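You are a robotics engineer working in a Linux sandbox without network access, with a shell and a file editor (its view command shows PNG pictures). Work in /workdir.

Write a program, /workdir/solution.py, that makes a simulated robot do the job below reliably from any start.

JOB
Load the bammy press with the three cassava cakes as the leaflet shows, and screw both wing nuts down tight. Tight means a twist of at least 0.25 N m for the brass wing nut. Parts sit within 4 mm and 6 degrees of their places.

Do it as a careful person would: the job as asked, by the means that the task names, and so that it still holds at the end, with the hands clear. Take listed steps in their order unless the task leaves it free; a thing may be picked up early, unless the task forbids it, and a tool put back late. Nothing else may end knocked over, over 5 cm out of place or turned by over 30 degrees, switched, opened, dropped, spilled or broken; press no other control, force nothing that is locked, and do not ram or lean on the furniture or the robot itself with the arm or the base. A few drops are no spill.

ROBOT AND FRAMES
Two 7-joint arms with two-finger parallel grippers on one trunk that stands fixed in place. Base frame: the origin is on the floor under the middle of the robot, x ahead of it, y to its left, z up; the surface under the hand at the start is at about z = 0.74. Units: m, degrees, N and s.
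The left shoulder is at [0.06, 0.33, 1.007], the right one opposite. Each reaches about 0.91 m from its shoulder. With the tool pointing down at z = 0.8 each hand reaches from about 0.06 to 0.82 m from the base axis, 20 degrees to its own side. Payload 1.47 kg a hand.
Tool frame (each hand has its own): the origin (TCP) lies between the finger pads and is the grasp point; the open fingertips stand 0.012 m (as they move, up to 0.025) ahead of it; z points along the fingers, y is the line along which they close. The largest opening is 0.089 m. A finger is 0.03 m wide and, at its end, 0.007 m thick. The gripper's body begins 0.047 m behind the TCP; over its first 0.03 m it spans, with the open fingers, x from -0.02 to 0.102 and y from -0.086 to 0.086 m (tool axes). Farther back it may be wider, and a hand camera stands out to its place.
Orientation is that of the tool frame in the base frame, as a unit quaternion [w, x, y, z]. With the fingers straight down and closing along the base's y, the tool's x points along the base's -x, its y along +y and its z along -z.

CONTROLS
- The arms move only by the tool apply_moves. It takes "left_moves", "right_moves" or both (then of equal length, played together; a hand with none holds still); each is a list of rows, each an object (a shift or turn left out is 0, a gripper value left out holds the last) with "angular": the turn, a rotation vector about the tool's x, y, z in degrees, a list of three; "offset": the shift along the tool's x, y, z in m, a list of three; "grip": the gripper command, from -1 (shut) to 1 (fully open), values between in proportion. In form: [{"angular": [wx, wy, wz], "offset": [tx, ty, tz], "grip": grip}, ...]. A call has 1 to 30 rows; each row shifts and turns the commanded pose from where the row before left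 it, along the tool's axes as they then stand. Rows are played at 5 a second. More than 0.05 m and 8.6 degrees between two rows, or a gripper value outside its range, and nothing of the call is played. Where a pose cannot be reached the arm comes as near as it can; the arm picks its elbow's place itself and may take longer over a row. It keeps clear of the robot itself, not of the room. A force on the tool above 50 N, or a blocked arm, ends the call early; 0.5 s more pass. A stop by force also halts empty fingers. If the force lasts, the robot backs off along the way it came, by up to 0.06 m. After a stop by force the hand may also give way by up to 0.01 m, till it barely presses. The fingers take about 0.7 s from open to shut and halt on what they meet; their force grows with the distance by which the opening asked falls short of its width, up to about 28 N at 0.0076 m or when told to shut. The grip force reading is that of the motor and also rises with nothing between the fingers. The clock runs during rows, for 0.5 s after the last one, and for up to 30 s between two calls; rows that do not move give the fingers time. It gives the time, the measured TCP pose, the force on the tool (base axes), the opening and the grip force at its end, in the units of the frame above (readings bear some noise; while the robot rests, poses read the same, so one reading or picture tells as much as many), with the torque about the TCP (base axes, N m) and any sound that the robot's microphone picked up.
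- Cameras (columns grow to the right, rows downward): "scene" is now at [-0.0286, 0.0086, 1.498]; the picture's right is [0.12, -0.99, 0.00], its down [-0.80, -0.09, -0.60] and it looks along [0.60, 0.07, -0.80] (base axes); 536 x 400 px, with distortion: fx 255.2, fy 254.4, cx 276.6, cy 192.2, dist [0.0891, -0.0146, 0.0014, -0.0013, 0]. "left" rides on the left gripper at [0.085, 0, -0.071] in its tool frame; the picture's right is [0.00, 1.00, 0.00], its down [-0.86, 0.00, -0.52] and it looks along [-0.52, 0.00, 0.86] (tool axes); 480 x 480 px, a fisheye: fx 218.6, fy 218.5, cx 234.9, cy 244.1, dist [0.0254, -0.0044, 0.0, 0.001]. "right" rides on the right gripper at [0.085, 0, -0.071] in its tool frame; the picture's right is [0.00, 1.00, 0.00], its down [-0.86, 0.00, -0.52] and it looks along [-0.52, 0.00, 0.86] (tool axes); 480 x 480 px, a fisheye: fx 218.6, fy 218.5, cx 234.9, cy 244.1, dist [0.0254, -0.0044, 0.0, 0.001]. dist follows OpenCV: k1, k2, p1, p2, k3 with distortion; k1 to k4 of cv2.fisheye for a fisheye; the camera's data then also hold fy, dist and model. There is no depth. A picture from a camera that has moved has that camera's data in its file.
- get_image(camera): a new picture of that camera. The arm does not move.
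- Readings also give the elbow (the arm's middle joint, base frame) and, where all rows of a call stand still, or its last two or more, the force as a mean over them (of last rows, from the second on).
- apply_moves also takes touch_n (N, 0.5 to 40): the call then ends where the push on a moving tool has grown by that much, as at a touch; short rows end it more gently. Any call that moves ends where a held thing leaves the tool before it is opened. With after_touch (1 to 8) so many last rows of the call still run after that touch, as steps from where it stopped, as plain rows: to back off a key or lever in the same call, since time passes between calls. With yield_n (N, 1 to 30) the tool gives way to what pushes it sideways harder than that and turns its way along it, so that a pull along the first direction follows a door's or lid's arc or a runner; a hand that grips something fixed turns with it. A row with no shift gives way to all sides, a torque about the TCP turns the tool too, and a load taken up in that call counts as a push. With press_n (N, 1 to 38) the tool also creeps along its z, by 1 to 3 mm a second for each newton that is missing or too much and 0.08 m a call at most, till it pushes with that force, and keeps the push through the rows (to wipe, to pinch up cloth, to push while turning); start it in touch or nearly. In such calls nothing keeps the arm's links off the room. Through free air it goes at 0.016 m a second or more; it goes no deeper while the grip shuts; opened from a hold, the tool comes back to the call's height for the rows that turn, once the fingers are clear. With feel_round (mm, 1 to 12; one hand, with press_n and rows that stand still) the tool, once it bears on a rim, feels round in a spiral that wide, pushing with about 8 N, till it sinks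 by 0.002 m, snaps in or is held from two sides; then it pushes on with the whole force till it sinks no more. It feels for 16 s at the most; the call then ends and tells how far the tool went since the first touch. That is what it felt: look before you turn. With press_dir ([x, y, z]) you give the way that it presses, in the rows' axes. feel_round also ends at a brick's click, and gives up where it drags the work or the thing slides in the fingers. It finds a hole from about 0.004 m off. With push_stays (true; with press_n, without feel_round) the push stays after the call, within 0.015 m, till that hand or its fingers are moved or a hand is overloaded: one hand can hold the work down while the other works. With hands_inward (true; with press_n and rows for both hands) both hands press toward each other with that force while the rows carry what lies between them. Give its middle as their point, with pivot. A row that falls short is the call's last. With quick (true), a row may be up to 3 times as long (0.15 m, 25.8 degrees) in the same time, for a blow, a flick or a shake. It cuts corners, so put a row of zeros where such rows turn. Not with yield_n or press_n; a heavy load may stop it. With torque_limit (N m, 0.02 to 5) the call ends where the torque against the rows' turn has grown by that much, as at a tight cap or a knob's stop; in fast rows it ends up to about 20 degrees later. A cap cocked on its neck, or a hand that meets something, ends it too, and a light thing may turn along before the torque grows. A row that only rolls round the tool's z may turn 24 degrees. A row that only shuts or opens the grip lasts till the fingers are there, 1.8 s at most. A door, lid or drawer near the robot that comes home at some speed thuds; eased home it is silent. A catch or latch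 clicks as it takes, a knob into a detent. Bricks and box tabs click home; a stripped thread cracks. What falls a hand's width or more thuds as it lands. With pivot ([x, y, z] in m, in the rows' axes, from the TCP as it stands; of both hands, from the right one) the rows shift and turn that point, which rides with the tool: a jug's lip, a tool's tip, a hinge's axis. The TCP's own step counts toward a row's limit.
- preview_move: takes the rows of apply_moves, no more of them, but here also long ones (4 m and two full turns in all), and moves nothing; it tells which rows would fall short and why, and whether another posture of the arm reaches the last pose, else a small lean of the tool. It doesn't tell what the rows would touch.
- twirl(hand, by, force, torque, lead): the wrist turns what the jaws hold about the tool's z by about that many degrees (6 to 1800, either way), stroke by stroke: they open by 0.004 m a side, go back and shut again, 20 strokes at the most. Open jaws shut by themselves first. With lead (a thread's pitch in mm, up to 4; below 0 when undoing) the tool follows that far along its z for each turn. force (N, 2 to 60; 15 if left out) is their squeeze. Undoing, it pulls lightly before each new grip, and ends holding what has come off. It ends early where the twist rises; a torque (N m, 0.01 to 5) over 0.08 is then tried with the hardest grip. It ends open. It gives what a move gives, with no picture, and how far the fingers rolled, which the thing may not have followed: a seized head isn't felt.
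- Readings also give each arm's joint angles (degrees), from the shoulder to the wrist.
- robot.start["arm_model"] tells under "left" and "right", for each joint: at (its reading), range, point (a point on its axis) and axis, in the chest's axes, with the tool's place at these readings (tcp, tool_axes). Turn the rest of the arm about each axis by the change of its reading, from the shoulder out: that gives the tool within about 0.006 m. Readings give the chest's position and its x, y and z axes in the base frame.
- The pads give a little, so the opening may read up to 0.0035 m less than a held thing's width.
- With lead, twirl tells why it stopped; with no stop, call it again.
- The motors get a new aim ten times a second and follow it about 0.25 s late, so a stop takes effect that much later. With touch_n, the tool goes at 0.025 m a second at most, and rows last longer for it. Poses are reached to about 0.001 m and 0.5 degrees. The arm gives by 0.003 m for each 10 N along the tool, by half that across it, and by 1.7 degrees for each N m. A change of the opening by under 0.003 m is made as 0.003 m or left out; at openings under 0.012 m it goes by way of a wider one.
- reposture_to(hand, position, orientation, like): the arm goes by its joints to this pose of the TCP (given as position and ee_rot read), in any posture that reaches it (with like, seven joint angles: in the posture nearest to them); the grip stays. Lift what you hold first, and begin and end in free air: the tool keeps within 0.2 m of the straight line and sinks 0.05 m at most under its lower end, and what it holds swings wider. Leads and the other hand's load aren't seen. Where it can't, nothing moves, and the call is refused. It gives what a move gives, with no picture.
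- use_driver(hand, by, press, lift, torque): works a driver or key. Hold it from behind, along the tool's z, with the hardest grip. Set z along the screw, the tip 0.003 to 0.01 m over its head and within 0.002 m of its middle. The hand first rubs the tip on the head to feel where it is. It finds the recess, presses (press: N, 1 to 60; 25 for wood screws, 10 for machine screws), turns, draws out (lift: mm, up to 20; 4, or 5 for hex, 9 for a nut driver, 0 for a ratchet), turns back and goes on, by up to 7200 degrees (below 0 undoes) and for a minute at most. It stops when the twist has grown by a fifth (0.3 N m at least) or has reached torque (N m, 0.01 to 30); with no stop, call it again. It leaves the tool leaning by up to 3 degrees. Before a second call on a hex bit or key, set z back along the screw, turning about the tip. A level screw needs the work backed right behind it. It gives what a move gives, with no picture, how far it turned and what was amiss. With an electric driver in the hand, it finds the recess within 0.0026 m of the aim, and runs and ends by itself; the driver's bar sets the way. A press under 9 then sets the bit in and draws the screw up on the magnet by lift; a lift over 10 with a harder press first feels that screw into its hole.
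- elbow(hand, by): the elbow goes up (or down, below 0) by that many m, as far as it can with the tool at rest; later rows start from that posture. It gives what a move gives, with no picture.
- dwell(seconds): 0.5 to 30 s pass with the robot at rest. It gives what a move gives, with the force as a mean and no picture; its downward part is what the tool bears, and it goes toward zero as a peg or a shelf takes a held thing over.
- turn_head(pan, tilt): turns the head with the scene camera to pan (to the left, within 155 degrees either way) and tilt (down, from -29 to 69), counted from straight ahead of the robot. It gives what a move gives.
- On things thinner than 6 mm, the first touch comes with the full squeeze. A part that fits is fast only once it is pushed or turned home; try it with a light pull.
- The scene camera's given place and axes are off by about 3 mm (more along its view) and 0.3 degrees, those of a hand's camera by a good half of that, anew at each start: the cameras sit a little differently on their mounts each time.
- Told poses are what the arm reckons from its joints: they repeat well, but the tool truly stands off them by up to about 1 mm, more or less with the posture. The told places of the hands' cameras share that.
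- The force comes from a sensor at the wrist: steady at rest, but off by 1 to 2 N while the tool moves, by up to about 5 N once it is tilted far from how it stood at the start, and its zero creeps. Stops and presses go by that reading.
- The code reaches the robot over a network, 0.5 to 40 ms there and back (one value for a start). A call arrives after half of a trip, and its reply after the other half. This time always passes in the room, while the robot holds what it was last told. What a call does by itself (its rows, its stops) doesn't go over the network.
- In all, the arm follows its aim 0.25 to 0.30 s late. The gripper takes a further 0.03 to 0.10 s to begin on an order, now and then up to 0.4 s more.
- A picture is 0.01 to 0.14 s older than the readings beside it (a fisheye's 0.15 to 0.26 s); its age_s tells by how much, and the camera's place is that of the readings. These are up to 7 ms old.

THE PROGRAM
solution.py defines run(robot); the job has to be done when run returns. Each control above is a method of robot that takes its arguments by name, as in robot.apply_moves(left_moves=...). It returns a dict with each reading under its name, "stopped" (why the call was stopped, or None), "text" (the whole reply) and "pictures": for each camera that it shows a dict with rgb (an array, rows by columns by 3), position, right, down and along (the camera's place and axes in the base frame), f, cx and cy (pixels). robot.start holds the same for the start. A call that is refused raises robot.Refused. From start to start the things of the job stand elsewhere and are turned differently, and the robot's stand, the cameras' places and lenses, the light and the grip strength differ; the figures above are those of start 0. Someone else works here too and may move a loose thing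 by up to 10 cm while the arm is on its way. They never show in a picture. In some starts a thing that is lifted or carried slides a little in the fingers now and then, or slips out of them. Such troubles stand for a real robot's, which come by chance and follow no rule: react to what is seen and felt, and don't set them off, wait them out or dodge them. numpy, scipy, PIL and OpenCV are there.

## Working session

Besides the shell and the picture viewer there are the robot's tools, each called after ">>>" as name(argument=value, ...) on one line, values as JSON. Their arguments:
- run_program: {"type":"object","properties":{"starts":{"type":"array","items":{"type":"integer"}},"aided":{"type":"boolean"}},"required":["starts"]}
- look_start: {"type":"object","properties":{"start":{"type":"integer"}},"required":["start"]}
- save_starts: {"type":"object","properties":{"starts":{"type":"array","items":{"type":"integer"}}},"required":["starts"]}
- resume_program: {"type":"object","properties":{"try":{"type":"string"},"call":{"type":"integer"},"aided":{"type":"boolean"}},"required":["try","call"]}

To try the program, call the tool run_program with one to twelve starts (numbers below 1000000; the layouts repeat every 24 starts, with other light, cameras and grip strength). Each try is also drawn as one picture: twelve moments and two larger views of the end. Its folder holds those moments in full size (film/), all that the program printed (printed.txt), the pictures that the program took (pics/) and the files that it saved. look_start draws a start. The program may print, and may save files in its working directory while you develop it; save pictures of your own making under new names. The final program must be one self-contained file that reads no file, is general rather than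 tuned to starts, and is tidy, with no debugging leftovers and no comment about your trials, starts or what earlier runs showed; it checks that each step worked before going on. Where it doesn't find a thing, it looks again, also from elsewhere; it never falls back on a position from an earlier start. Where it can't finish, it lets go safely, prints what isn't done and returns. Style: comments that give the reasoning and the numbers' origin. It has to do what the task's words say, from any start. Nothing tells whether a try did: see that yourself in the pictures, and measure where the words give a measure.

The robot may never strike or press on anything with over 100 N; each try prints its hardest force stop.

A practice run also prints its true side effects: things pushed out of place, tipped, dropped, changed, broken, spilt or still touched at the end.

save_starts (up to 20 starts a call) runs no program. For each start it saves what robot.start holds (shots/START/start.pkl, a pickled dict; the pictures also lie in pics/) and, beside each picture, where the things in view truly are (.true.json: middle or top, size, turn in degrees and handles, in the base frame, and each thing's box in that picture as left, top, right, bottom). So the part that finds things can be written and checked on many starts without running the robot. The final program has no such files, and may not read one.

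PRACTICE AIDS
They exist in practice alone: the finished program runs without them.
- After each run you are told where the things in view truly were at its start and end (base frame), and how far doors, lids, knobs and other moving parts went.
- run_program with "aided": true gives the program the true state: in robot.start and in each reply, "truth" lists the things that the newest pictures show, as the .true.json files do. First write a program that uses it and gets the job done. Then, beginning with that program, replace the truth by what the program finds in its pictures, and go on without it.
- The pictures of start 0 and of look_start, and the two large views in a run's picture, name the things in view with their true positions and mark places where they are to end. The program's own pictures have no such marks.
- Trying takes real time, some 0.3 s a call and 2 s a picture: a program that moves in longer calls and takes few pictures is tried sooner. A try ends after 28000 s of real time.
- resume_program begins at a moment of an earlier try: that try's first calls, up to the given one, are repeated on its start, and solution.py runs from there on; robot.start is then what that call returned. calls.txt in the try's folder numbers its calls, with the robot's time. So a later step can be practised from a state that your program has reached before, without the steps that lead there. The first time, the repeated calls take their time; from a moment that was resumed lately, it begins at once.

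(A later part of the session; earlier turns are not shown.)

```bash
cd /workdir && cat src/f_plan.py
```

```text
# ---------------------------------------------------------------- planning

@dataclasses.dataclass(frozen=True)
class Grip:
    """A way to take a part; lengths in mm."""
    width: int               # of the part between the pads
    tips: tuple              # lowest and highest place for the fingertips above the part's underside
    yaws: tuple = (0, 180)   # of the tool against the part
    leans: tuple = (0,)      # about the tool's x: only for parts that cannot be met from the side that suits the arm
    asked: int = 0           # the opening asked for to hold it
    drop: int = 3            # how far above its seat it may be let go
    beyond: float = 4        # how far past that height the hand goes on if it feels nothing
    shy: float = 4           # the part is not in if it is stopped higher than this on the way there
    fits: bool = True        # whether the part can go into the press in this grip
    corner: float = 0        # how far a pitched pad's lowest corner is brought to the part's axis, as a share

    def holds(self, arm):
        """Whether the readings are those of fingers on such a part. Empty and at rest, the squeeze is under 0.3 N."""
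        return abs(arm.opening / MM - (self.asked or self.width)) < 5 and arm.squeeze > 0.6


ALL_ROUND = tuple(range(0, 360, 15))
GRIPS = {
    # The fingers meet the 9 mm fences just before the pan is down.
    PAN: [Grip(82, (7, 11), drop=10, shy=2.5)],
    # The fingertips stay above the pan's wall, which stands 14 mm over the seats.
    RING: [Grip(59, (17, 26), ALL_ROUND, drop=5, shy=2.5)],
    # A cake gives 1 mm for 0.5 N, so this squeezes it with some 3 N, well under the 7 N that dent it.
    # There is no room for fingers in a ring: the cake is let go once its lower end is in. The fingertips stop
    # short of the rim, as a knock on it sets them rattling on the cake.
    CAKE: [Grip(50, (7, 13), ALL_ROUND, asked=43, drop=36, beyond=-2.5, shy=5)],
    # By the knob, above the ring's rim; it is let go just above its cake, so as not to dent it.
    PLUNGER: [Grip(24, (21, 30), ALL_ROUND, beyond=-1.5, shy=5)],
    # The studs stand 35 mm over its seat: well down that way, both are in their holes.
    # At a lean of more than 18 degrees the higher finger would pass over it.
    BAR: [Grip(34, (2.5, 11), leans=(0, -9, 9, -18, 18), shy=10)],
    # By the hub: the pads miss the wings up to 27 degrees either way. By the tips of the wings only to move it.
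    # The hub is so low that a pitched pad meets it with a corner only, and would squeeze it out from beside its middle.
    NUT: [Grip(20, (3, 6), (0, 11, 22, 158, 169, 180, 191, 202, 338, 349), corner=0.6),
          Grip(45, (4, 12), (90, 270, 80, 100, 260, 280), fits=False)],
}
# For a nut on its side, whose wings' tips stand only 5 mm over the table.
SCRAPING = Grip(45, (0, 1), (90, 270), fits=False)
PITCH = (-24, 46)                  # how far the tool may pitch about its closing axis; below 0 the camera dips
HOVER, HIGH = 45 * MM, 120 * MM    # how far back from a grasp the part is looked at


def excess_pitch(held):
    """By how much more than it may the tool would have to pitch to stand its load upright."""
    pitch = np.degrees(np.arctan2(held[0, 2], -held[2, 2]))
    return pitch - np.clip(pitch, *PITCH)


def lies_flat(shape, pose):
    """A nut or bar on its side has one of the faces by which it is gripped on the table."""
    return shape in (NUT, BAR) and pose[2, 2] < 0.5


@dataclasses.dataclass
class Hold:
    """A planned grasp. It is square if the part stands level and the tool points straight down on it."""
    arm: Arm
    grip: Grip
    tool: np.ndarray
    opening: float
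    square: bool
    cost: float


@dataclasses.dataclass
class Load:
    """How a thing sits in the hand: its pose in the tool frame as it was taken, and as it is held now."""
    hold: Hold
    taken: np.ndarray
    held: np.ndarray


class Planner:
    """Finds poses and ways for a hand that are clear of everything but the thing that it deals with."""

    # Room to spare round the hand, gap between each pad and the part (mm), and the price of making do with that.
    ROOM = ((7, 8, 0), (4, 5, 1.5), (1.5, 3, 4))
    LINK = lathe([(70, 0), (50, -50), (1, -70)], sides=12, spacing=12 * MM).skin()    # underside of wrist or forearm

    def __init__(self, world, thing):
        self.world, self.thing, self.shape = world, thing, thing and thing.shape
        bodies = world.bodies(thing)
        self.relief = functools.lru_cache(None)(lambda margin: Relief(bodies, margin * MM))

    def lift(self, arm, tool, opening, margin):
        """How far the hand, at an opening in mm, and the arm behind it have to rise to be clear."""
        wrist = tool[:3, 3] - arm.WRIST_BACK * tool[:3, 2]
        links = [self.LINK + wrist + share * (arm.shoulder - wrist) for share in (0, 0.15, 0.3)]
        return self.relief(margin).lift(np.vstack([carry(tool, hand_shape(opening).skin), *links]))

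    @staticmethod
    def strain(arm, tool):
        """A price for postures near the arm's limits, and a small one for turning the hand."""
        return ((arm.roll(tool) / arm.ROLL_LIMIT) ** 4 + max(0, 2 - arm.slack(tool) / (20 * MM))
                + np.linalg.norm(turn_between(arm.pose, tool)) / 300)

    def grasps(self, arm, pose, square):
        """Price, grip and tool pose of each grasp on the thing at that pose that the arm can reach."""
        if lies_flat(self.shape, pose):
            # It is best tipped upright; a nut that has no room for that is first carried into the open.
            if self.shape is NUT and not square and not self.toppling([arm]):
                for yaw, along in itertools.product(SCRAPING.yaws, (17, 10, 24)):
                    spot = carry(pose, along * MM * UP)
                    tips = standing(*spot[:2], self.relief(0).under(spot), heading(pose) + yaw) @ DOWN
                    tool = tips @ shift(z=-fingertip(SCRAPING.width * MM))
                    if arm.reaches(tool) and arm.reaches(tool @ shift(z=-HIGH)):
                        price = abs(along - 17) / 7 + 3 * self.world.failures(tool)    # the tips are 17 mm up the nut
                        yield price + self.strain(arm, tool), SCRAPING, tool
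            return
        for grip in GRIPS[self.shape]:
            ends = [(x * 15 * MM, y * grip.width * MM / 2, 0) for x in SIDES for y in SIDES]
            for yaw, pitch, side in itertools.product(grip.yaws, range(-96, 97, 12), grip.leans):
                if square != (grip.fits and pitch == side == 0 and lean(pose) < 8):
                    continue
                # The middle of the pads, 8 mm behind the fingertips, lies on the part's axis.
                tips = turn(z=yaw) @ DOWN @ turn(y=pitch) @ turn(x=side) @ shift(z=8 * MM)
                rise = grip.tips[0] * MM - carry(tips, ends)[:, 2].min()
                aside = -grip.corner * carry(tips, (-15 * MM * np.sign(tips[2, 0].round(3)), 0, 0))[:2]
                tool = pose @ shift(*aside, rise) @ tips @ shift(z=-fingertip(grip.width * MM))
                steep = tool[2, 2] < -0.64 and tool[2, 0] > -0.5    # a lean of up to 50 degrees, 30 if the camera dips
                if steep and arm.reaches(tool) and arm.reaches(tool @ shift(z=-HIGH)):
                    price = (lean(tool) / 12 + 6 * abs(tool[2, 1]) + abs(excess_pitch(inverse(tips))) / 6
                             + (not grip.fits) + 3 * self.world.failures(tool))
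                    yield price + self.strain(arm, tool), grip, tool

    def hold(self, arm, pose, square):
        """The best grasp that is clear of the other things, or None; if square, one that can fit it to the press."""
        best = None
        for cost, grip, tool in sorted(self.grasps(arm, pose, square), key=lambda grasp: grasp[0]):
            for margin, gap, price in self.ROOM:
                if best and cost + price >= best.cost:
                    break
                opening = min(grip.width + 2 * gap, 88)
                passes = [(0, grip.width), (0, opening), (HOVER / 2, opening), (HOVER, opening), (HIGH, opening)]
                lift = max(self.lift(arm, tool @ shift(z=-back), width, margin) for back, width in passes)
                rise = max(0, lift + min(2, grip.tips[0]) * MM)
                total = cost + price + rise / (3 * MM)
                if rise < (grip.tips[1] - grip.tips[0]) * MM and not (best and total >= best.cost):
                    best = Hold(arm, grip, shift(z=rise) @ tool, opening * MM, square, total)
        return best

    def release(self, arm, grip, held, pose, yaws, margin):
        """The best tool pose in which to let the thing go at that pose, turned by one of the yaws; or None.

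        held is the thing's pose in the tool frame. Where the fingers have no room, it is let go higher up.
        """
        options = []
        for yaw in yaws:
            tool = pose @ turn(z=yaw) @ inverse(held)
            if arm.reaches(tool, 8 * MM) and arm.reaches(shift(z=HOVER) @ tool, 8 * MM):
                openings = grip.width, min(grip.width + 10, 88)
                drop = max(0, *(self.lift(arm, tool, opening, margin) + MM for opening in openings))
                if drop < grip.drop * MM:
                    options.append((self.strain(arm, tool) + drop / (10 * MM), shift(z=drop) @ tool))
        return min(options, key=lambda option: option[0])[1] if options else None

    def seating(self, arm, place, held=None):
        """The tool pose that lets the thing go in its place in the press, or None."""
        grip = GRIPS[self.shape][0]
        if held is None:
            held = inverse(shift(z=grip.tips[0] * MM + fingertip(grip.width * MM)) @ DOWN)
        if self.shape is NUT:
            # A stroke of the screwing begins at a roll of 90 degrees.
            yaws = [arm.outward(place[:3, 3]) + 90 - heading(place @ inverse(held))]
        else:
            # The fingers close across the press, where the neighbours leave room.
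            yaws = np.array([0, 180]) - self.shape.round * heading(inverse(held))
        return self.release(arm, grip, held, place, yaws, 3)

    def staging(self, arm, grip, held, takers, towards):
        """The tool pose that sets the thing down on a free spot from which one of the takers can take it squarely.

        A thing that had fallen over is turned upright as far as the tool can pitch; it drops the rest of the way.
        """
        righted = shift(*held[:3, 3]) @ turn(y=excess_pitch(held)) @ frame(axes=held[:3, :3])
        on_edge = shift(z=-carry(inverse(righted) @ held, self.shape.corners)[:, 2].min())
        low, high = self.world.area
        spots = np.mgrid[low[0] + 0.09:0.8:0.025, low[1] + 0.09:high[1] - 0.09:0.025].reshape(2, -1).T
        detour = (0.7 * np.linalg.norm(spots - self.thing.pose[:2, 3], axis=1)
                  + np.linalg.norm(spots - towards[:2, 3], axis=1))
        yaws = [0] if self.shape.round else range(0, 180, 30)
        for room in (35, 20, 8):
            for (x, y), yaw in itertools.product(spots[np.argsort(detour)], yaws):
                pose = standing(x, y, TABLE, yaw)
                points = carry(pose, self.shape.skin[::7])
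                if (self.relief(room).under(points).max() > TABLE + MM
                        or np.any(points[:, :2] < low + 0.04) or np.any(points[:, :2] > high - 0.04)):
                    continue
                tool = self.release(arm, dataclasses.replace(grip, drop=10), righted, on_edge @ pose, grip.yaws, 7)
                # Well within reach, so that a little sliding or a rough first measure does not spoil it.
                if tool is not None and any(taker.slack(shift(z=0.1) @ pose @ DOWN) > 0.04
                                            and self.hold(taker, pose, True) for taker in takers):
                    lowest = carry(tool @ held, self.shape.corners)[:, 2].min()
                    return shift(z=max(TABLE - lowest, self.lift(arm, tool, grip.width, 7) + MM)) @ tool
        return None

    def toppling(self, arms):
        """Like dragging, for a thing on its side: drawn by the top edge of its underside, it tips over onto that."""
        pose = self.thing.pose
        # The bar is the same either way up.
        for pose in [pose, pose @ shift(z=self.shape.height) @ turn(x=180)][:1 + self.shape.long]:
            edge = carry(pose, self.shape.half_width * unit(pose[2, :3] * (1, 1, 0)))
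            way = 28 * MM * unit(-pose[:3, 2] * (1, 1, 0))
            landed = standing(*(edge + 0.7 * way)[:2], TABLE, heading(pose))
            for arm, side in itertools.product(arms, SIDES):
                # The shut tips are 14 mm thick; a third of that lies on the thing.
                tips = shift(*(edge + 2.5 * MM * unit(way))) @ turn(z=bearing(way) + 90 * side) @ DOWN
                tool = tips @ shift(z=-fingertip(0))
                ends = tool, shift(*way[:2], -10 * MM) @ tool
                if (self.relief(2).lift(carry(landed, self.shape.skin)) < MM and not self.world.failures(tool)
                        and all(arm.reaches(at) and self.lift(arm, at, 0, 2) < MM for at in ends)):
                    return arm, tool, way
        return None

    def dragging(self, arms):
        """An arm, a pose of its shut fingers on the thing, and a way to draw it to where it can be taken; or None."""
        plan = lies_flat(self.shape, self.thing.pose) and self.toppling(arms)
        if plan:
            return plan
        middle, points = self.thing.middle, carry(self.thing.pose, self.shape.skin)
        top = Relief([(self.shape, self.thing.pose)], 0)
        tools = [(arm, arm.stance(*middle[:2], TABLE, roll, tilt) @ shift(z=-fingertip(0)) @ shift(x=aside * MM))
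                 for tilt in (0, -15, 20, 40) for aside in (0, -8, 8) for arm in arms for roll in range(-135, 136, 15)]
        tools = [(arm, shift(z=top.lift(carry(tool, hand_shape(0).skin))) @ tool) for arm, tool in tools]
        tools = [(arm, tool) for arm, tool in tools
                 if arm.reaches(tool) and not self.world.failures(tool) and self.lift(arm, tool, 0, 2) < MM]
        # The ways that lead farthest from everything else come first.
        ways = [way for length in (50, 100) for way, _ in circles([0 * UP], length * MM, 16)]
        if self.shape is NUT and lean(self.thing.pose) < 8:
            # Drawn across its wings, it would tip over.
            ways = [way for way in ways if abs(unit(way) @ self.thing.pose[:3, 0]) > 0.95]
        for way in sorted(ways, key=lambda way: np.mean(self.relief(30).under(points + way) > TABLE + MM)):
            stages = np.linspace(0.2, 1, 5)[:, None] * way
            pose = standing(*(middle + way)[:2], TABLE, heading(self.thing.pose))
            if (all(self.relief(0).lift(points + stage) < 2 * MM for stage in stages)
                    and any(self.hold(arm, pose, square) for square in (True, False) for arm in arms)):
                for arm, tool in tools:
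                    if (arm.reaches(shift(*way) @ tool)
                            and all(self.lift(arm, shift(*stage) @ tool, 0, 2) < MM for stage in stages)):
                        return arm, tool, way
        return None

    def route(self, arm, goal, held=None):
        """Poses that lead to the goal, or to the lowest clear point above it.

        A carried thing is kept low and over bare table if it can be, so that little harm is done if it slips.
        """
        cloud = hand_shape(round(arm.opening / MM)).skin[::2]
        if held is not None:
            cloud = np.vstack([cloud, carry(held, self.shape.skin[::3])])
        relief, clearance = self.relief(15), 20 * MM    # room for a load to slide down in the fingers
        middle = arm.course(arm.pose, goal, [0.5])[0]
        options = []
        for aside in [None, *itertools.product((-0.2, -0.1, 0, 0.1), (-0.2, -0.1, 0, 0.1, 0.2))]:
            corners = [arm.pose, goal] if aside is None else [arm.pose, shift(*aside) @ middle, goal]
            poses = [arm.pose] + [pose for a, b in zip(corners, corners[1:]) for pose in arm.steps(a, b, 12 * MM, 2.5)]
            lifts = np.array([max(0, relief.lift(carry(pose, cloud)) + clearance) for pose in poses])
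            # Rise early and sink late, by at most 10 mm from one pose to the next.
            away = np.maximum(abs(np.subtract.outer(*[np.arange(len(poses))] * 2)) - 1, 0)
            lifts = (lifts - 10 * MM * away).max(1)
            poses = [shift(z=lift) @ pose for lift, pose in zip(lifts, poses)]
            if all(arm.slack(pose) > -8 * MM for pose in poses[::2]) and (aside is None or arm.reaches(corners[1])):
                options.append((np.sum(1 + lifts / (30 * MM)), poses))
                if held is None or options[0][0] < 1.3 * len(poses):
                    break
        if not options:
            raise Trouble(f"the {arm.side} arm finds no clear way")
        poses = min(options, key=lambda option: option[0])[1]
        return [arm.drawn_in(pose) for pose in poses[:-1:3] + poses[-1:]]


def choose(world, arms, things, place=None):
    """Of the things, the one to take next for a place, and how; None if none can be taken.

    One that can go straight in comes first, then one that would have to be brought nearer anyway.
    The places are filled from the left, so among equals it is the leftmost.
    """
    options = []
    for thing in things:
        planner = Planner(world, thing)
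        holds = [planner.hold(arm, thing.pose, True) or planner.hold(arm, thing.pose, False) for arm in arms]
        holds = [(not hold.square or place is None or planner.seating(hold.arm, place) is None, hold)
                 for hold in holds if hold]
        if holds:
            detour, hold = min(holds, key=lambda option: 10 * option[0] + option[1].cost)
            options.append(((detour, hold.square, -thing.pose[1, 3]), thing, hold))
    return min(options, key=lambda option: option[0])[1:] if options else None
```

```bash
cd /workdir && sed -n 1,300p src/g_job.py
```

```text
# ---------------------------------------------------------------- the job

# The leaflet's order. For each kind: the height of its places over the table, and where they lie along the press (mm).
SEATS, STUDS = (76, 0, -76), (148, -148)
STACK = {PAN: (30, [0]), RING: (34, SEATS), CAKE: (34, SEATS), PLUNGER: (56, SEATS), BAR: (102, [0]), NUT: (132, STUDS)}
CLEAR = 0.97    # a height of the TCP well above the studs
# How a part can shift in the hand: along the pads, across them and down, then turns about these.
SAGGING, SWINGING = (0.1 * MM, 1 * MM, 4 * MM, 1e-4, 1e-4, 1e-4), (2 * MM, 1 * MM, 4 * MM, 1, 8, 1)
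# Where to try a part that is stopped on its way in: steps of the play that the parts have, so that no gap is missed.
ROUND_ABOUT = [0 * UP] + [spot for radius, count in ((1.6, 6), (3.2, 10))
                          for spot, _ in circles([0 * UP], radius * MM, count)]
LEAD, TRAVEL = 1.25 * MM, 8 * MM                 # the thread's pitch, and a nut's way from its start to the bar
TIGHT = 0.42                                     # N m: the 0.25 asked for, the thread's drag and a margin


class Job:
    def __init__(self, robot):
        self.arms = [Arm(robot, "right"), Arm(robot, "left")]
        self.world = self.press = None
        self.vacant = []                       # the places still to be filled, in order, each as the part due there
        self.turned = collections.Counter()    # degrees that the nut of each place has been run down
        self.arm = None                        # the one that is not parked
        self.part = None                       # the thing being dealt with
        self.load = None                       # and how it sits in the hand, once it is taken
        self.sides = itertools.cycle([(-70, 70), (-115, 35), (-35, 115)])    # rolls from which to look at a spot

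    # ---- getting about

    def rise(self):
        """Draw the hand in and up to where it can swing freely; unturned, as the wrist may be nearly straight."""
        arm = self.arm
        if arm.pose[2, 3] < CLEAR - 15 * MM or arm.pose[0, 3] > 0.68:
            goal = frame(arm.within(arm.pose, 0.6, CLEAR)[:3, 3], arm.pose[:3, :3])
            try:
                arm.go(*(Planner(self.world, None).route(arm, arm.drawn_in(goal)) if self.world else [goal]))
            except Trouble:
                if arm.pose[2, 3] < CLEAR - 40 * MM:
                    raise

    def park(self):
        if self.arm:
            self.rise()
            self.arm.repose(self.arm.stance(0.36, 0.5 * self.arm.sign, 1.0))
            self.arm = None

    def visit(self, arm, goal):
        """Bring the empty hand to a pose from above, with the other arm out of the way."""
        if self.arm is not arm:
            self.park()
        self.arm = arm
        self.rise()
        arm.repose(arm.within(goal, 0.6, CLEAR))
        arm.go(*Planner(self.world, None).route(arm, goal), goal)

    def carry_to(self, planner, tool):
        self.arm.go(*planner.route(self.arm, tool, self.load.held), speed=0.15)

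    # ---- looking

    def survey(self):
        """Find everything on the table, and each camera's true place on its hand."""
        # Each hand's camera sees its half of the table from four stations; for the far side the hand leans out.
        tour = (0.36, 0.5, 1.0, 0), (0.72, 0.53, 0.96, 25), (0.72, 0.18, 0.96, 25), (0.42, 0.17, 1.0, 0)
        stations = {arm: [arm.stance(x, y * arm.sign, z, 0, tilt) for x, y, z, tilt in tour] for arm in self.arms}
        for arm in self.arms:
            arm.repose(stations[arm][0])
        views = {}
        for arm in self.arms:
            self.park()
            self.arm, views[arm] = arm, []
            for station in stations[arm]:
                arm.go(station)
                views[arm].append(arm.look())
        everything = [view for arm in self.arms for view in views[arm]]
        self.world = World(everything)
        self.world.discover(everything, PRESS, 0.25)    # the cameras do not agree well as yet
        self.search(PRESS)
        if not self.world.of(PRESS):
            raise Trouble("the press is nowhere to be seen")
        self.press = self.world.of(PRESS)[0]
        for arm in reversed(self.arms):
            everything += self.calibrate(arm, views[arm])
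        for shape in COUNT:
            self.world.discover(everything, shape)
        dbg_world(self.world)  # dev
        for shape in COUNT:
            self.search(shape)
        self.vacant = [Thing(shape, self.press.pose @ shift(x * MM, 0, height * MM))
                       for shape, (height, spots) in STACK.items() for x in spots]

    def calibrate(self, arm, earlier):
        """Look at the press with the hand turned four ways: the mount's error turns with it and so stands out."""
        centre = arm.within(self.press.pose, 0.62, 0.93)[:3, 3]
        aside = np.cross(UP, unit((centre - arm.shoulder) * (1, 1, 0)))
        views = []
        for k, roll in enumerate((-135, -45, 45, 135)):
            station = arm.stance(*(centre + aside * 0.07 * (-1) ** k), roll)
            if k:
                arm.go(station)
            else:
                self.visit(arm, station)
            views.append(arm.look())
        near = [view for view in earlier if apart(view.pose, self.press.pose) < 0.33]
        fit = Fit(views + near, PRESS, self.press.pose, SLIDING, WIDE_SEARCH + (2,), mount=np.zeros(6))
        dbg('calibrated', arm.side, '%.2f' % fit.score, fit.pose[:2, 3] * 1e3, '%.2f' % heading(fit.pose), fit.mount[:3] * 1e3, fit.mount[3:])  # dev
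        if fit.score < 0.4:
            raise Trouble("the press is not seen well enough")
        arm.mount = fit.mount
        for view in earlier:
            view.remount(arm.mount)
        if arm.side == "left":
            # The left arm says where the press is; its x is to point to the robot's left.
            self.press.pose = fit.pose @ turn(z=180 * (fit.pose[1, 0] < 0))
        else:
            arm.correct(self.press.pose @ inverse(fit.pose), earlier + views)
        return views

    def align(self, view):
        """The arm's reckoning is off by a millimetre or two that change with its posture: put it right by the press."""
        others = self.world.bodies(self.press, self.press.pose)
        fit = Fit([view], PRESS, self.press.pose, (2 * MM, 2 * MM, 1e-6, 1e-4, 1e-4, 0.3), others=others)
        spot = carry(inverse(self.press.pose), self.arm.pose[:3, 3])
        dbg('   align %.2f %d' % (fit.score, fit.count), (carry(self.press.pose, spot) - carry(fit.pose, spot))[:2] * 1e3)  # dev
        if fit.count > 50 and fit.score > 0.7:
            self.arm.correct(shift(*(carry(self.press.pose, spot) - carry(fit.pose, spot))), [view])

    def nearest_arm(self, pose):
        return min(self.arms, key=lambda arm: np.linalg.norm(arm.shoulder - pose[:3, 3]) - 0.1 * (arm is self.arm))

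    def look_round(self, arm, pose):
        """Two pictures of a spot from opposite sides, other ones each time."""
        views = []
        for roll in next(self.sides):
            self.visit(arm, arm.stance(*arm.within(pose, 0.66, 0.93)[:3, 3], roll))
            views.append(arm.look())
        return views

    def search(self, shape, near=None):
        """Look about, nearest to a pose first, till all things of a kind are known."""
        spots = [(arm, arm.stance(x, y * arm.sign, 0.94, 0, 25 * (x > 0.6))) for arm in self.arms
                 for x in (0.33, 0.52, 0.72) for y in (0.08, 0.3, 0.52)]
        if near is not None:
            spots.sort(key=lambda spot: apart(spot[1], near))
        tried = []
        for arm, station in spots:
            if self.world.complete(shape):
                return
            dbg('searching', shape.name, station[:3, 3])  # dev
            self.visit(arm, station)
            view = arm.look()
            self.world.review(view)
            stray = None if shape.long or self.world.complete(shape) else self.world.stray(view, shape)
            if stray is not None and all(apart(stray, other) > 30 * MM for other in tried):
                tried.append(stray)
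                self.world.track_down(self.look_round(self.nearest_arm(stray), stray), Thing(shape, stray), 40 * MM)

    # ---- taking and setting down

    def examine(self, views):
        """Measure the part with one more picture, which also shows whether anything has been moved."""
        views.append(self.arm.look())
        self.world.review(views[-1], self.part)
        if self.part not in self.world.things:
            raise Trouble(f"the {self.part.shape.name} is not where it was")
        score = self.world.measure(self.part, views)  # dev
        dbg_thing('measured %.2f' % score, self.part, views[-1])  # dev
        #+self.world.measure(self.part, views)

    def approach(self, hold):
        """Come close over the part, looking from afar and from near. Returns the grasp as it is then."""
        arm, part = hold.arm, self.part
        # Seen face on, a tilt hardly shows.
        views = self.look_round(arm, part.pose) if lean(part.pose) > 1 else []
        self.visit(arm, hold.tool @ shift(z=-HIGH))
        self.examine(views)
        planner, planned = Planner(self.world, part), copy.copy(part)
        hold = planner.hold(arm, part.pose, True) or planner.hold(arm, part.pose, False)
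        if hold:
            high = hold.tool @ shift(z=-HIGH)
            arm.open_to(hold.opening)
            arm.go(*planner.route(arm, high), high, hold.tool @ shift(z=-HOVER), speed=0.15)
            self.examine(views)
        if (not hold or np.linalg.norm(part.middle - planned.middle) > 6 * MM
                or abs(lean(part.pose) - lean(planned.pose)) > 10):
            self.part = None    # it is untouched, and now better known
            raise Trouble(f"the {part.shape.name} lies otherwise than was thought")
        spin = 0 if part.shape.round or lean(part.pose) > 1 else wrap(heading(part.pose) - heading(planned.pose), 180)
        change = shift(*part.middle) @ turn(z=spin) @ shift(*-planned.middle)
        change[2, 3] *= hold.grip is not SCRAPING    # that one goes by the table's height
        hold.tool, part.pose = change @ hold.tool, change @ planned.pose
        arm.go(hold.tool @ shift(z=-HOVER), speed=0.05)
        return hold

    def take(self, hold):
        """Grasp the part, lift it a little and see how it sits in the hand."""
        hold = self.approach(hold)
        arm, shape = hold.arm, self.part.shape
        short = arm.feel(hold.tool, 5, 4 * MM)
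        dbg_arm('down', arm, hold.tool)  # dev
        if short > 2.5 * MM or not self.shut(hold.grip):
            self.world.failed.append(hold.tool)
            arm.open_to(hold.opening)
            raise Trouble(f"the fingers did not get round the {shape.name}")
        dbg_arm('shut', arm, hold.tool)  # dev
        # The pads centre the part and turn it their way; along them it stays where it stood.
        x, _, z = (inverse(arm.pose) @ hold.tool)[:3, 3]
        held = shift(x, 0, z) @ inverse(hold.tool) @ self.part.pose
        held = held @ turn(z=shape.round * (bearing(held[1, :2]) - 90))
        self.load = Load(hold, held, held)
        arm.go(arm.drawn_in(shift(z=25 * MM) @ arm.pose), speed=0.06)
        if not self.gauge(arm.look()):
            raise Trouble(f"the {shape.name} did not come up with the hand")

    def shut(self, grip):
        """Shut the fingers on the part. Returns whether they hold it."""
        if not grip.asked:
            self.arm.open_to(0)
            return grip.holds(self.arm)
        # A soft part that is met fast, or squeezed by several steps, rattles between the pads and is dented.
        for opening in (grip.width + 4, grip.asked):
            self.arm.open_to(opening * MM)
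            dbg_arm('closing', self.arm)  # dev
        for _ in range(4):
            self.arm.rest(1)
            if grip.holds(self.arm) and abs(self.arm.opening / MM - grip.asked) < 2.5:
                break
        return grip.holds(self.arm)

    def gauge(self, view):
        """Measure how the load sits between the pads. Returns whether it is there at all."""
        arm, load = self.arm, self.load
        believed = arm.pose @ load.held
        # One picture cannot tell how far off the part is, but it only slides straight down, or swings between the pads.
        axes = np.array([np.cross(arm.pose[:3, 1], UP), arm.pose[:3, 1], UP]).T
        ways = [(0, 0, SAGGING), (0.15, 0, SWINGING)] + [(0.15, sag * MM, SAGGING) for sag in (7, 14, 21)]
        shape = self.part.shape.held
        fits = [(Fit([view], shape, shift(z=-sag) @ believed, spread, WIDE_SEARCH, axes=axes, slop=2), doubt)
                for doubt, sag, spread in ways]
        fit = max(fits, key=lambda entry: entry[0].score - entry[1])[0]
        dbg_held(self.part, load, inverse(arm.pose) @ fit.pose, fit, view, arm)  # dev
        there = load.hold.grip.holds(arm)
        risen = (fit.pose - arm.pose @ load.taken)[2, 3]    # if so, the fit has caught lines of something behind it
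        if there and fit.score > 0.6 and risen < 2.5 * MM:
            load.held = inverse(arm.pose) @ fit.pose
        self.part.pose = arm.pose @ load.held
        return there

    def let_go(self):
        """Open the fingers just clear of the load and draw back."""
        arm, load, self.load = self.arm, self.load, None
        self.part.pose = arm.pose @ load.held
        arm.open_to((load.hold.grip.width + 10) * MM)
        arm.go(arm.drawn_in(shift(z=HOVER) @ arm.pose), speed=0.1)

    def set_down(self):
        """Put the load on a free spot of the table from which it can be taken squarely when its turn comes."""
        arm, part, load = self.arm, self.part, self.load
        place = next(place.pose for place in self.vacant if place.shape is part.shape)
        planner = Planner(self.world_for(part.shape), part)
        takers = [taker for taker in self.arms if planner.seating(taker, place) is not None] or self.arms
        tool = planner.staging(arm, load.hold.grip, load.held, takers, place)
        if tool is None:
            raise Trouble(f"there is no free spot for the {part.shape.name}")
        self.carry_to(Planner(self.world, part), tool)
        arm.feel(shift(z=-3 * MM) @ tool, 2.5, 2 * MM)
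        dbg_arm('set down', arm, tool)  # dev
        self.let_go()
        part.pose = standing(*part.middle[:2], TABLE, heading(part.pose))

    def drag(self):
        """Draw a part that the fingers cannot get round into the open, with their shut tips on top of it."""
        plan = Planner(self.world, self.part).dragging(self.arms)
        if plan:
            arm, tool, _ = plan
            self.visit(arm, shift(z=HIGH) @ tool)
            self.examine([])
            plan = Planner(self.world, self.part).dragging([arm])
        if plan:
            arm, tool, way = plan
            arm.open_to(0)
            self.visit(arm, shift(z=15 * MM) @ tool)
            arm.feel(shift(z=-4 * MM) @ tool, 2, 2 * MM)
            dbg_arm('on top', arm, tool)  # dev
            self.world.failed.append(tool)    # should the part stay where it is, the next try goes otherwise
            # 4 N gives the rubber its grip, and does not dent a cake. Tips that sink have slid off.
            down, floor = (-UP @ arm.pose[:3, :3]).tolist(), arm.pose[2, 3] - 6 * MM
            for _ in range(4):
                if arm.pose[2, 3] > floor:
                    stage = arm.steps(arm.pose, shift(*way / 4) @ arm.pose, 4 * MM, 3)
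                    arm.follow([arm.pose] * 4 + stage, press_n=4, press_dir=down)
                    dbg_arm('dragged', arm, shift(*way) @ tool)  # dev
                    self.part.pose = shift(*way / 4) @ self.part.pose

    # ---- fitting parts to the press

    def insert(self, place):
        """Put the load into its place, trying round about if it is stopped. Returns whether it went in."""
        arm, part, load = self.arm, self.part, self.load
```

```bash
cd /workdir && sed -n 300,580p src/g_job.py
```

```text
        arm, part, load = self.arm, self.part, self.load
        planner = Planner(self.world, part)
        # Right over the press, the bar's edges cannot be told from the plank's; so they are looked at from beside it.
        lookout = shift(-0.12, 0, 0.025) if part.shape is BAR else np.eye(4)
        for offset in ROUND_ABOUT:
            tool = planner.seating(arm, place.pose, load.held)
            if tool is None:
                return False
            self.carry_to(planner, lookout @ tool)
            view = arm.look()
            if not self.gauge(view):
                raise Trouble(f"the {part.shape.name} has slipped out")
            self.align(view)
            tool = planner.seating(arm, place.pose, load.held)
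            if tool is None:
                return False
            aim = shift(*offset) @ tool
            over = shift(z=planner.relief(12).lift(carry(aim @ load.held, part.shape.skin)) + 5 * MM) @ aim
            arm.go(*planner.route(arm, aim, load.held), over, speed=0.1, rest=2)
            dbg_arm('over', arm, over)  # dev
            if self.lower(aim):
                return True
            arm.go(shift(z=over[2, 3] - arm.pose[2, 3] + 15 * MM) @ arm.pose, speed=0.05)
        return False

    def lower(self, aim):
        """Feel the load down to the aim. Returns whether it got there."""
        arm, shape, grip = self.arm, self.part.shape, self.load.hold.grip
        arm.feel(shift(z=-grip.beyond * MM) @ aim, 3, 2 * MM)
        dbg_arm('lowered', arm, aim)  # dev
        if shape is NUT:
            # A light push and a short turn start the thread; only a nut that has caught it stands a pull.
            arm.play([{}] * 3 + [{"angular": [0, 0, 20]}] * 3, press_n=3)
            dbg_arm('pressed', arm, aim)  # dev
            stopped = arm.follow(arm.steps(arm.pose, shift(z=10 * MM) @ arm.pose, 1 * MM, 3), touch_n=4)
            dbg_arm('pulled', arm, aim)  # dev
            if not grip.holds(arm):
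                raise Trouble("the fingers have slid off the nut's tapered hub")
            return bool(stopped)
        if shape in (PAN, RING) and grip.shy * MM < arm.pose[2, 3] - aim[2, 3] < 8 * MM:
            arm.play([{}] * 4, press_n=5)    # one that only rubs on an edge slides in under a light push
            dbg_arm('pressed', arm, aim)  # dev
        return arm.pose[2, 3] - aim[2, 3] < grip.shy * MM

    def sits(self, place, views):
        """Whether the pictures show the part level in that place; if so, it is noted as done."""
        part = self.part
        others = self.world.bodies(part, place.pose)
        fit = Fit(views, part.shape.seated, place.pose, SLIDING, others=others)
        free = Fit(views, part.shape.seated, fit.pose, FREE, others=others)
        dbg('   seated? %.2f off' % fit.score, (inverse(place.pose) @ fit.pose)[:3, 3] * 1e3, '%.1f' % wrap(heading(fit.pose) - heading(place.pose), 180), 'free %.2f' % free.score, (inverse(place.pose) @ free.pose)[:3, 3] * 1e3, 'lean %.1f' % lean(free.pose))  # dev
        # The task allows 4 mm and 6 degrees; a ring caught on its collar stands 3 mm high and leans by just that.
        askew = lean(free.pose) > 4.5 or free.pose[2, 3] > place.pose[2, 3] + 2 * MM
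        propped = askew and free.score > fit.score + 0.15
        if fit.score < 0.45 or apart(fit.pose, place.pose) > 4 * MM or propped:
            return False
        self.settle(place, fit.pose)
        dbg_thing('seated', part, views[-1])  # dev
        return True

    def settle(self, place, pose):
        """Note the part as done. What goes into a pan or a ring has to go by where that really lies."""
        self.part.pose, self.part.fixed = pose, True
        if self.part not in self.world.things:
            self.world.things.append(self.part)
        self.vacant.remove(place)
        for later in self.vacant:
            if place.shape in (PAN, RING) and later.shape in (RING, CAKE, PLUNGER) and place.covers(later.pose):
                later.pose = pose @ inverse(place.pose) @ later.pose

    def screw(self, place):
        """Run the nut between the fingers down its stud in half turns, and tighten it."""
        arm, grip, self.load = self.arm, GRIPS[NUT][0], None
        x, y, top = place.pose[:3, 3] + UP * (grip.tips[0] * MM + fingertip(grip.width * MM))
        for _ in range(24):
            roll = arm.roll(arm.pose)
            rows = [{"angular": [0, 0, 20], "offset": [0, 0, LEAD * 20 / 360]}] * max(1, round((roll + 90) / 20))
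            push = {} if self.turned[place] else {"press_n": 4}    # it starts the thread
            stopped = arm.play(rows, torque_limit=0.14, **push)
            dbg_arm('stroke %d' % _, arm, arm.stance(x, y, top, arm.roll(arm.pose)))  # dev
            tight = stopped and self.tighten()
            self.turned[place] += roll - arm.roll(arm.pose)
            down = min(LEAD * self.turned[place] / 360, TRAVEL)
            arm.open_to(56 * MM)    # clear of the wings
            if tight:
                arm.go(arm.drawn_in(shift(z=HOVER) @ arm.pose), speed=0.1)
                if down < 0.7 * TRAVEL:
                    raise Trouble("the nut binds before it is down on the bar")
                self.settle(place, standing(x, y, place.pose[2, 3] - TRAVEL, heading(arm.pose)))
                return
            # Half a turn back, the pads stand to the wings as they did; more if they have slipped up against them.
            roll, back = arm.roll(arm.pose), 200 if stopped else 180
            arm.play([{"angular": [0, 0, -back / 9]}] * 9)
            arm.go(arm.stance(x, y, top - down, roll + back))
            arm.open_to(0)
            if arm.opening < 12 * MM:    # only the stud
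                arm.open_to(56 * MM)
                break
        raise Trouble("the nut does not run down its stud")

    def tighten(self):
        """Turn on by small steps as far as the wrist goes. Returns whether the nut stood against the twist wanted.

        The pads first slip round the hub, for up to 55 degrees, till they bear on the wings.
        """
        for _ in range(int(self.arm.roll(self.arm.pose) + Arm.ROLL_LIMIT) // 2):
            self.arm.play([{"angular": [0, 0, 2]}, {}, {}])
            dbg_arm('tighten', self.arm)  # dev
            if self.arm.torque[2] > TIGHT:
                return True
        return False

    def resume_screwing(self, place):
        """Take hold of a nut that already sits on its stud, and screw it down."""
        planner = Planner(self.world, self.part)
        for arm in self.arms:
            tool = planner.seating(arm, place.pose)
            if tool is not None:
                self.visit(arm, shift(z=HOVER) @ tool)
                self.align(arm.look())
                arm.open_to(56 * MM)
                arm.feel(shift(z=-min(LEAD * self.turned[place] / 360, TRAVEL)) @ tool, 5, 4 * MM)
                arm.open_to(0)
                self.screw(place)
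                return

    # ---- going on after trouble

    def recover(self):
        """Keep the load if it is still in the hand; else free the hand and find the part again."""
        arm, part = self.arm, self.part
        if self.load:
            if self.gauge(arm.look()):
                return
            width, self.load = self.load.hold.grip.width, None
            arm.open_to((width + 10) * MM)
        if arm and arm.pose[2, 3] < CLEAR - HOVER:
            arm.go(arm.drawn_in(arm.pose @ shift(z=-HOVER)), speed=0.1)
        if not part.fixed:
            if part in self.world.things:
                self.world.things.remove(part)
            if not self.world.complete(part.shape):
                self.find(part)
            if not self.world.complete(part.shape):
                raise Trouble(f"the {part.shape.name} is not found")    # it might lie in the way of whatever came next
        self.part = None

    def find(self, part):
        """Look for a part from two sides where it was: on the table, in the press, in any attitude; then all over."""
        shape, near = part.shape, part.pose
        views = self.look_round(self.nearest_arm(near), near)
        self.world.discover(views, shape)
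        places = [place for place in self.vacant if place.shape is shape is self.vacant[0].shape]
        if self.world.complete(shape) or shape is not NUT and any(self.sits(place, views) for place in places):
            return
        for place in places:
            if shape is CAKE and apart(place.pose, near) < 20 * MM:
                self.tamp(place)
                views = self.look_round(self.arm, near)
                if self.sits(place, views):
                    return
        if self.world.track_down(views, part, 60 * MM) and shape is NUT:
            for place in places:
                if apart(part.pose, place.pose) < 4 * MM and part.middle[2] > place.pose[2, 3] - TRAVEL:
                    self.resume_screwing(place)
        self.search(shape, near)

    def tamp(self, place):
        """Press a cake that may have lodged askew in its ring down, till it falls level by itself.

        At an opening of 20 mm the fingertips reach its high edge, wherever that is, and just go 9 mm into the ring.
        """
        planner, opening = Planner(self.world, self.part), 20
        tips = place.pose[:3, 3] + UP * (RING.height - 9 * MM + fingertip(opening * MM))
        arms = sorted(self.arms, key=lambda arm: arm is not self.arm)
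        for arm, roll in itertools.product(arms, range(-135, 136, 45)):
            tool = arm.stance(*tips, roll)
            if arm.reaches(shift(z=HOVER) @ tool) and planner.lift(arm, tool, opening, 2) < MM:
                arm.open_to(opening * MM)
                self.visit(arm, shift(z=HOVER) @ tool)
                arm.feel(tool, 5, 2 * MM)
                dbg_arm('tamped', arm, tool)  # dev
                return

    # ---- the order of things

    def world_for(self, shape):
        """The world as it will be when a kind's turn comes."""
        return self.world.supposing(itertools.takewhile(lambda place: place.shape is not shape, self.vacant))

    def next_part(self, place):
        """The part to take next for a place, and how. That may be one that first has to be moved aside."""
        world = self.world
        parts = [thing for thing in world.things if thing.shape in STACK and not thing.fixed]
        # Nothing more goes onto the press while something lies loose on it.
        wanted = [thing for thing in parts if self.press.covers(thing.pose)] or world.loose(place.shape)
        # A part that lies close to the press is moved before the growing stack walls it in.
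        walled_in = [thing for thing in parts if thing not in wanted and apart(thing.pose, self.press.pose) < 0.25
                     and not choose(self.world_for(thing.shape), self.arms, [thing])]
        choice = choose(world, self.arms, walled_in) or choose(world, self.arms, wanted, place.pose)
        if not choice:
            in_the_way = [thing for thing in parts if thing not in wanted
                          and choose(world.supposing(without=thing), self.arms, wanted)]
            choice = choose(world, self.arms, in_the_way)
        if choice:
            return choice
        if wanted:
            self.part = wanted[0]    # it may also have been seen wrongly; either way it is then looked for afresh
            self.drag()
        else:
            self.search(place.shape)
        raise Trouble(f"no {place.shape.name} can be taken")

    def advance(self, place):
        """Take a part, and put it either into the place or down where it is easier to take."""
        if not self.load:
            self.part, hold = self.next_part(place)
            dbg('==', self.part.shape.name, self.part.pose[:3, 3], hold.arm.side, 'square' * hold.square, 'lean %.0f cost %.1f' % (lean(hold.tool), hold.cost), hold.arm.reply['t'])  # dev
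            self.take(hold)
        if not (self.part.shape is place.shape and self.load.hold.square and self.insert(place)):
            self.set_down()
        elif place.shape is NUT:
            self.screw(place)
        else:
            self.let_go()
            view = self.arm.look()
            self.align(view)
            if not self.sits(place, [view]):
                raise Trouble(f"the {place.shape.name} is not seen to sit in its place")
        self.part = None

    def fill(self, place):
        """Get a part into a place, however often it is moved or lost on the way."""
        for _ in range(16):
            try:
                if self.part:
                    self.recover()
                if place not in self.vacant:
                    return
                self.advance(place)
            except Trouble as trouble:
                dbg('!! TROUBLE', trouble)  # dev
                print(f"Trying again: {trouble}.")
        if place in self.vacant:
            raise Trouble(f"no {place.shape.name} could be put in its place")

    def stand_down(self):
        """Put down what is still in the hand, and take the arm out of the way."""
        if self.load:
            try:
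                self.set_down()
            except Trouble:
                self.arm.feel(shift(z=TABLE - self.arm.pose[2, 3]) @ self.arm.pose, 2.5, 4 * MM)
                if self.load:
                    self.let_go()
        self.park()


def run(robot):
    job = Job(robot)
    try:
        job.survey()
        for place in list(job.vacant):
            job.fill(place)
        print("The press is loaded and both wing nuts are tight.")
    except (Trouble, robot.Refused) as trouble:
        left = ", ".join(place.shape.name for place in job.vacant) or "everything"
        print(f"Not finished, as {trouble}. Still to be put in: {left}.")
    try:
        job.stand_down()
    except (Trouble, robot.Refused) as trouble:
        print(f"The arm could not be parked: {trouble}.")
```

```bash
cd /workdir && cat src/e_arm.py; cat dev/t25.py; cat mk.sh; cat dev/resume.py
```

```text
# ---------------------------------------------------------------- the arms

DOWN = frame(axes=np.diag([-1.0, 1.0, -1.0]))    # fingers down, camera on the -x side
WIDE = 0.0887                                     # the opening at grip 1


class Trouble(Exception):
    """A step did not go as it should."""


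def swing_and_yaw(pose):
    """Split a tool's attitude into a yaw about the vertical and, after it, a swing away from it."""
    axis = np.cross(-UP, pose[:3, 2])
    swing = unit(axis) * np.degrees(np.arccos(np.clip(-pose[2, 2], -1, 1)))
    return swing, heading(turn(*-swing) @ pose @ DOWN)


class Arm:
    # From the arm's model: upper arm and forearm together, and the wrist's centre behind and beside the TCP.
    STRETCH, WRIST_BACK, WRIST_ASIDE = 0.649, 0.247, 0.076
    ROLL_LIMIT = 150    # of the last joint's 175 degrees; the rest is for the elbow's drift

    def __init__(self, robot, side):
        self.robot, self.side = robot, side
        self.sign = 1 if side == "left" else -1
        self.shoulder = np.add(robot.start["chest position"], robot.start["arm_model"][side]["point"][0])
        self.mount = np.zeros(6)    # the error of its camera's mount
        self.bias = np.eye(4)       # and of its own reckoning, so that both arms agree on where the press is
        self.read(robot.start)

    def read(self, reply):
        w, x, y, z = reply[self.side + "_ee_rot"]
        self.pose = self.bias @ frame(reply[self.side + "_position"], Rotation.from_quat([x, y, z, w]).as_matrix())
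        self.opening = reply[self.side + "_gripper_width"]
        self.squeeze = reply[self.side + "_grasp_force"]
        self.force = np.array(reply[self.side + "_contact_force"])
        self.torque = np.array(reply[self.side + "_ft_torque"])
        self.reply = reply
        return reply["stopped"]

    # ---- where the arm can go

    def outward(self, position):
        return bearing(position[:2] - self.shoulder[:2])

    def roll(self, pose):
        """The last joint's angle, near enough: 0 with the camera on the side away from the shoulder."""
        return wrap(swing_and_yaw(pose)[1] - self.outward(pose[:3, 3] - self.WRIST_BACK * pose[:3, 2]) - 180)

    def slack(self, pose):
        """How much farther the arm could stretch at this pose."""
        to_flange = pose[:3, 3] - self.WRIST_BACK * pose[:3, 2] - self.shoulder
        along = to_flange @ pose[:3, 2]
        across = np.sqrt(max(to_flange @ to_flange - along ** 2, 0))
        return self.STRETCH - np.hypot(along, across - self.WRIST_ASIDE)

    def reaches(self, pose, spare=0.012):
        """The arm is neither stretched nor folded up (a wrist nearer than 0.2 m), and the roll is in range."""
        return spare < self.slack(pose) < self.STRETCH - 0.2 and abs(self.roll(pose)) < self.ROLL_LIMIT

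    def drawn_in(self, pose):
        """The pose, moved towards the shoulder as far as is needed to reach it."""
        inward = unit((self.shoulder - pose[:3, 3]) * (1, 1, 0))
        return shift(*(inward * 1.1 * max(0, 4 * MM - self.slack(pose)))) @ pose

    def stance(self, x, y, z, roll=0.0, tilt=0.0):
        """A tool pose with that roll, its fingers leaning away from the shoulder by tilt."""
        return shift(x, y, z) @ turn(z=self.outward(np.array([x, y]))) @ turn(y=-tilt) @ turn(z=180 + roll) @ DOWN

    def within(self, pose, radius, z):
        """An upright stance at that height, as near to a pose as the radius from the shoulder allows."""
        out = pose[:2, 3] - self.shoulder[:2]
        x, y = self.shoulder[:2] + unit(out) * np.clip(np.linalg.norm(out), 0.3, radius)
        return self.stance(x, y, z, self.roll(pose) if pose[2, 2] < 0 else 0)

    def course(self, start, end, shares):
        """Poses along the straight line; the tool yaws the way round that the last joint allows."""
        (swing_a, yaw_a), (swing_b, yaw_b) = swing_and_yaw(start), swing_and_yaw(end)
        sweep = self.roll(end) - self.roll(start) + wrap(self.outward(end[:3, 3]) - self.outward(start[:3, 3]))
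        sweep = wrap(yaw_b - yaw_a) if abs(wrap(yaw_b - yaw_a)) < 20 else sweep + wrap(yaw_b - yaw_a - sweep)
        return [shift(*(start[:3, 3] * (1 - s) + end[:3, 3] * s)) @ turn(*(swing_a * (1 - s) + swing_b * s))
                @ turn(z=yaw_a + sweep * s) @ DOWN for s in shares]

    def steps(self, start, end, length, angle):
        """The course cut into steps of at most that length and angle."""
        probe = self.course(start, end, [0, 0.01])
        count = max(np.linalg.norm(end[:3, 3] - start[:3, 3]) / length,
                    100 * np.linalg.norm(turn_between(*probe)) / angle, 1)
        return self.course(start, end, np.linspace(0, 1, int(np.ceil(count)) + 1)[1:])

    # ---- moving

    def play(self, rows, **options):
        return self.read(self.robot.apply_moves(**{self.side + "_moves": rows}, **options))

    def follow(self, poses, **options):
        """Play the poses as rows. Returns why the robot stopped, or None."""
        for first in range(0, len(poses), 30):
            chain = [self.pose, *poses[first:first + 30]]
            rows = [{"offset": (inverse(a) @ b)[:3, 3].tolist(), "angular": turn_between(a, b).tolist()}
                    for a, b in zip(chain, chain[1:])]
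            stopped = self.play(rows, **options)
            if stopped:
                return stopped
        return None

    def go(self, *goals, speed=0.2, rest=0):
        """Move through free air, and then stand for so many rows."""
        poses = []
        for start, end in zip([self.pose, *goals], goals):
            poses += self.steps(start, end, speed / 5, 7.5)
        stopped = self.follow(poses + [goals[-1]] * rest)
        if stopped or np.linalg.norm(self.pose[:3, 3] - goals[-1][:3, 3]) > 10 * MM:
            raise Trouble(f"the {self.side} arm did not get where it was sent ({stopped or 'no stop was told'})")

    def feel(self, goal, force, step):
        """Move in short steps till the goal or a touch. Returns how far short of the goal it ended."""
        self.follow(self.steps(self.pose, goal, step, 3), touch_n=force)
        return float((goal[:3, 3] - self.pose[:3, 3]) @ goal[:3, 2])

    def repose(self, goal):
        """Go by the joints to a pose high above the table, ending with the elbow up."""
        x, y, z, w = Rotation.from_matrix(goal[:3, :3]).as_quat()
        like = [-self.sign * self.outward(goal[:3, 3]), 20, 0, 95, 0, 60, self.sign * self.roll(goal)]
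        try:
            self.read(self.robot.reposture_to(hand=self.side, position=goal[:3, 3].tolist(),
                                              orientation=[w, x, y, z], like=like))
        except self.robot.Refused:
            self.go(goal)

    def correct(self, correction, views):
        """Put its reckoning right, also for pictures already taken."""
        self.bias, self.pose = correction @ self.bias, correction @ self.pose
        for view in views:
            view.move(correction)

    def open_to(self, opening):
        rows = [{"grip": float(np.clip(2 * opening / WIDE - 1, -1, 1))}]
        if self.play(rows) and abs(self.opening - opening) > 3 * MM:    # a stop has halted the fingers on their way
            self.play(rows)

    def rest(self, seconds):
        self.read(self.robot.dwell(seconds=seconds))

    def look(self):
        self.rest(0.5)    # a picture is up to 0.26 s older than its readings
        picture = self.robot.get_image(camera=self.side)["pictures"][self.side]
        return View(picture, self.pose, self.opening, self.mount, self.bias)
__name__='x'; exec(open('/workdir/dev/t22.py').read())
job=mkjob(); job.world.things=[job.press]; arm=job.arms[0]; arm.pose=arm.stance(.6,-.3,.97)
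for d in (.70,.74,.78,.80,.82,.84,.86,.88,.90):
    row=[]
    for th in range(0,91,10):
        nut=Thing(NUT,standing(.06+d,-.33,TABLE,th)); P=Planner(job.world,nut); h=P.hold(arm,nut.pose,True) or P.hold(arm,nut.pose,False)
        row.append('w%-2d %2.0f'%(h.grip.width,lean(h.tool)) if h else '  --  ')
    print('%.2f'%d,' | '.join(row))
cd /workdir; cat src/[a-h]_*.py dev/hook.py > solution.py; python -m py_compile solution.py && wc -l solution.py

# ---- dev: take up a loaded press from the truth
_survey=Job.survey
def survey(self):
    keep=Job.search; Job.search=lambda s,shape,near=None: keep(s,shape,near) if shape is PRESS else None
    _survey(self); Job.search=keep
    self.visit(self.arm,self.arm.within(self.press.pose,.55,CLEAR)); v=self.arm.look()
    for place in list(self.vacant):
        hidden=place.shape is CAKE and any(NAMES.get(t['name'])=='plunger' and np.linalg.norm(t['centre'][:2]-place.middle[:2])<.005 for t in v.truth)
        c=[t for t in v.truth if NAMES.get(t['name'])==place.shape.name and np.linalg.norm(t['centre']-place.middle)<.01]
        if c or hidden:
            self.part=Thing(place.shape,place.pose); self.settle(place,shift(*(c[0]['centre']-place.middle))@place.pose if c else place.pose)
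    self.part=None
    self.world.things=[t for t in self.world.things if t.fixed or not self.press.covers(t.pose)]
    dbg_world(self.world)
    for shape in COUNT: self.search(shape)
Job.survey=survey
_discover=World.discover
def discover(self,views,shape,enough=.5):
    if shape is PRESS and not self.of(PRESS):
        pan=[t for v in views for t in v.truth if t['name']=='drip pan'][0]
        self.things.append(Thing(PRESS,standing(*pan['centre'][:2],TABLE,90)))
    else: _discover(self,views,shape,enough)
World.discover=discover
```

```bash
cd /workdir && ls runs | tail -14; ls runs/044_start250; cat runs/044_start250/printed.txt | tail -30; sed -n 590,640p runs/044_start250/calls.txt | cut -c1-260
```

```text
042_start240
043_start240
044_start244
044_start245
044_start246
044_start247
044_start248
044_start249
044_start250
044_start251
044_start252
044_start253
044_start254
044_start255
calls.txt
film
film.png
pics
printed.txt
solution.py
Trying again: the fingers have slid off the nut's tapered hub.
Trying again: the nut did not come up with the hand.
Trying again: the fingers did not get round the nut.
Trying again: the fingers did not get round the nut.
Trying again: the fingers did not get round the nut.
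Trying again: no nut can be taken.
Trying again: no nut can be taken.
Trying again: no nut can be taken.
Trying again: no nut can be taken.
Trying again: no nut can be taken.
Trying again: no nut can be taken.
Trying again: no nut can be taken.
Trying again: no nut can be taken.
Trying again: no nut can be taken.
Trying again: no nut can be taken.
Trying again: no nut can be taken.
Trying again: no nut can be taken.
Not finished, as no nut could be put in its place. Still to be put in: nut.
590 899.5 s apply_moves
591 900.7 s apply_moves
592 901.9 s apply_moves
593 903.1 s apply_moves
594 904.7 s apply_moves
595 905.9 s apply_moves
596 907.0 s apply_moves
597 910.3 s reposture_to
598 912.3 s reposture_to
599 914.4 s apply_moves
600 915.4 s dwell
601 915.4 s get_image
602 916.4 s apply_moves
603 918.4 s apply_moves
604 919.4 s dwell
605 919.4 s get_image
606 920.4 s apply_moves
607 923.4 s apply_moves
608 924.7 s apply_moves
609 925.9 s apply_moves
610 926.9 s dwell
611 926.9 s get_image
612 928.0 s dwell
613 928.0 s get_image
614 929.1 s apply_moves
615 930.3 s apply_moves
616 932.5 s apply_moves
617 934.5 s reposture_to
618 935.9 s apply_moves
619 936.9 s dwell
620 936.9 s get_image
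621 938.5 s apply_moves
622 942.2 s reposture_to
623 943.6 s apply_moves
624 944.6 s dwell
625 944.6 s get_image
626 946.7 s apply_moves
627 949.8 s reposture_to
628 952.9 s apply_moves
629 953.9 s dwell
630 953.9 s get_image
631 955.0 s apply_moves
632 957.7 s apply_moves
633 958.7 s dwell
634 958.7 s get_image
635 960.5 s apply_moves
636 963.7 s apply_moves
637 964.8 s apply_moves
638 965.8 s apply_moves
639 967.0 s apply_moves
640 969.5 s apply_moves
```

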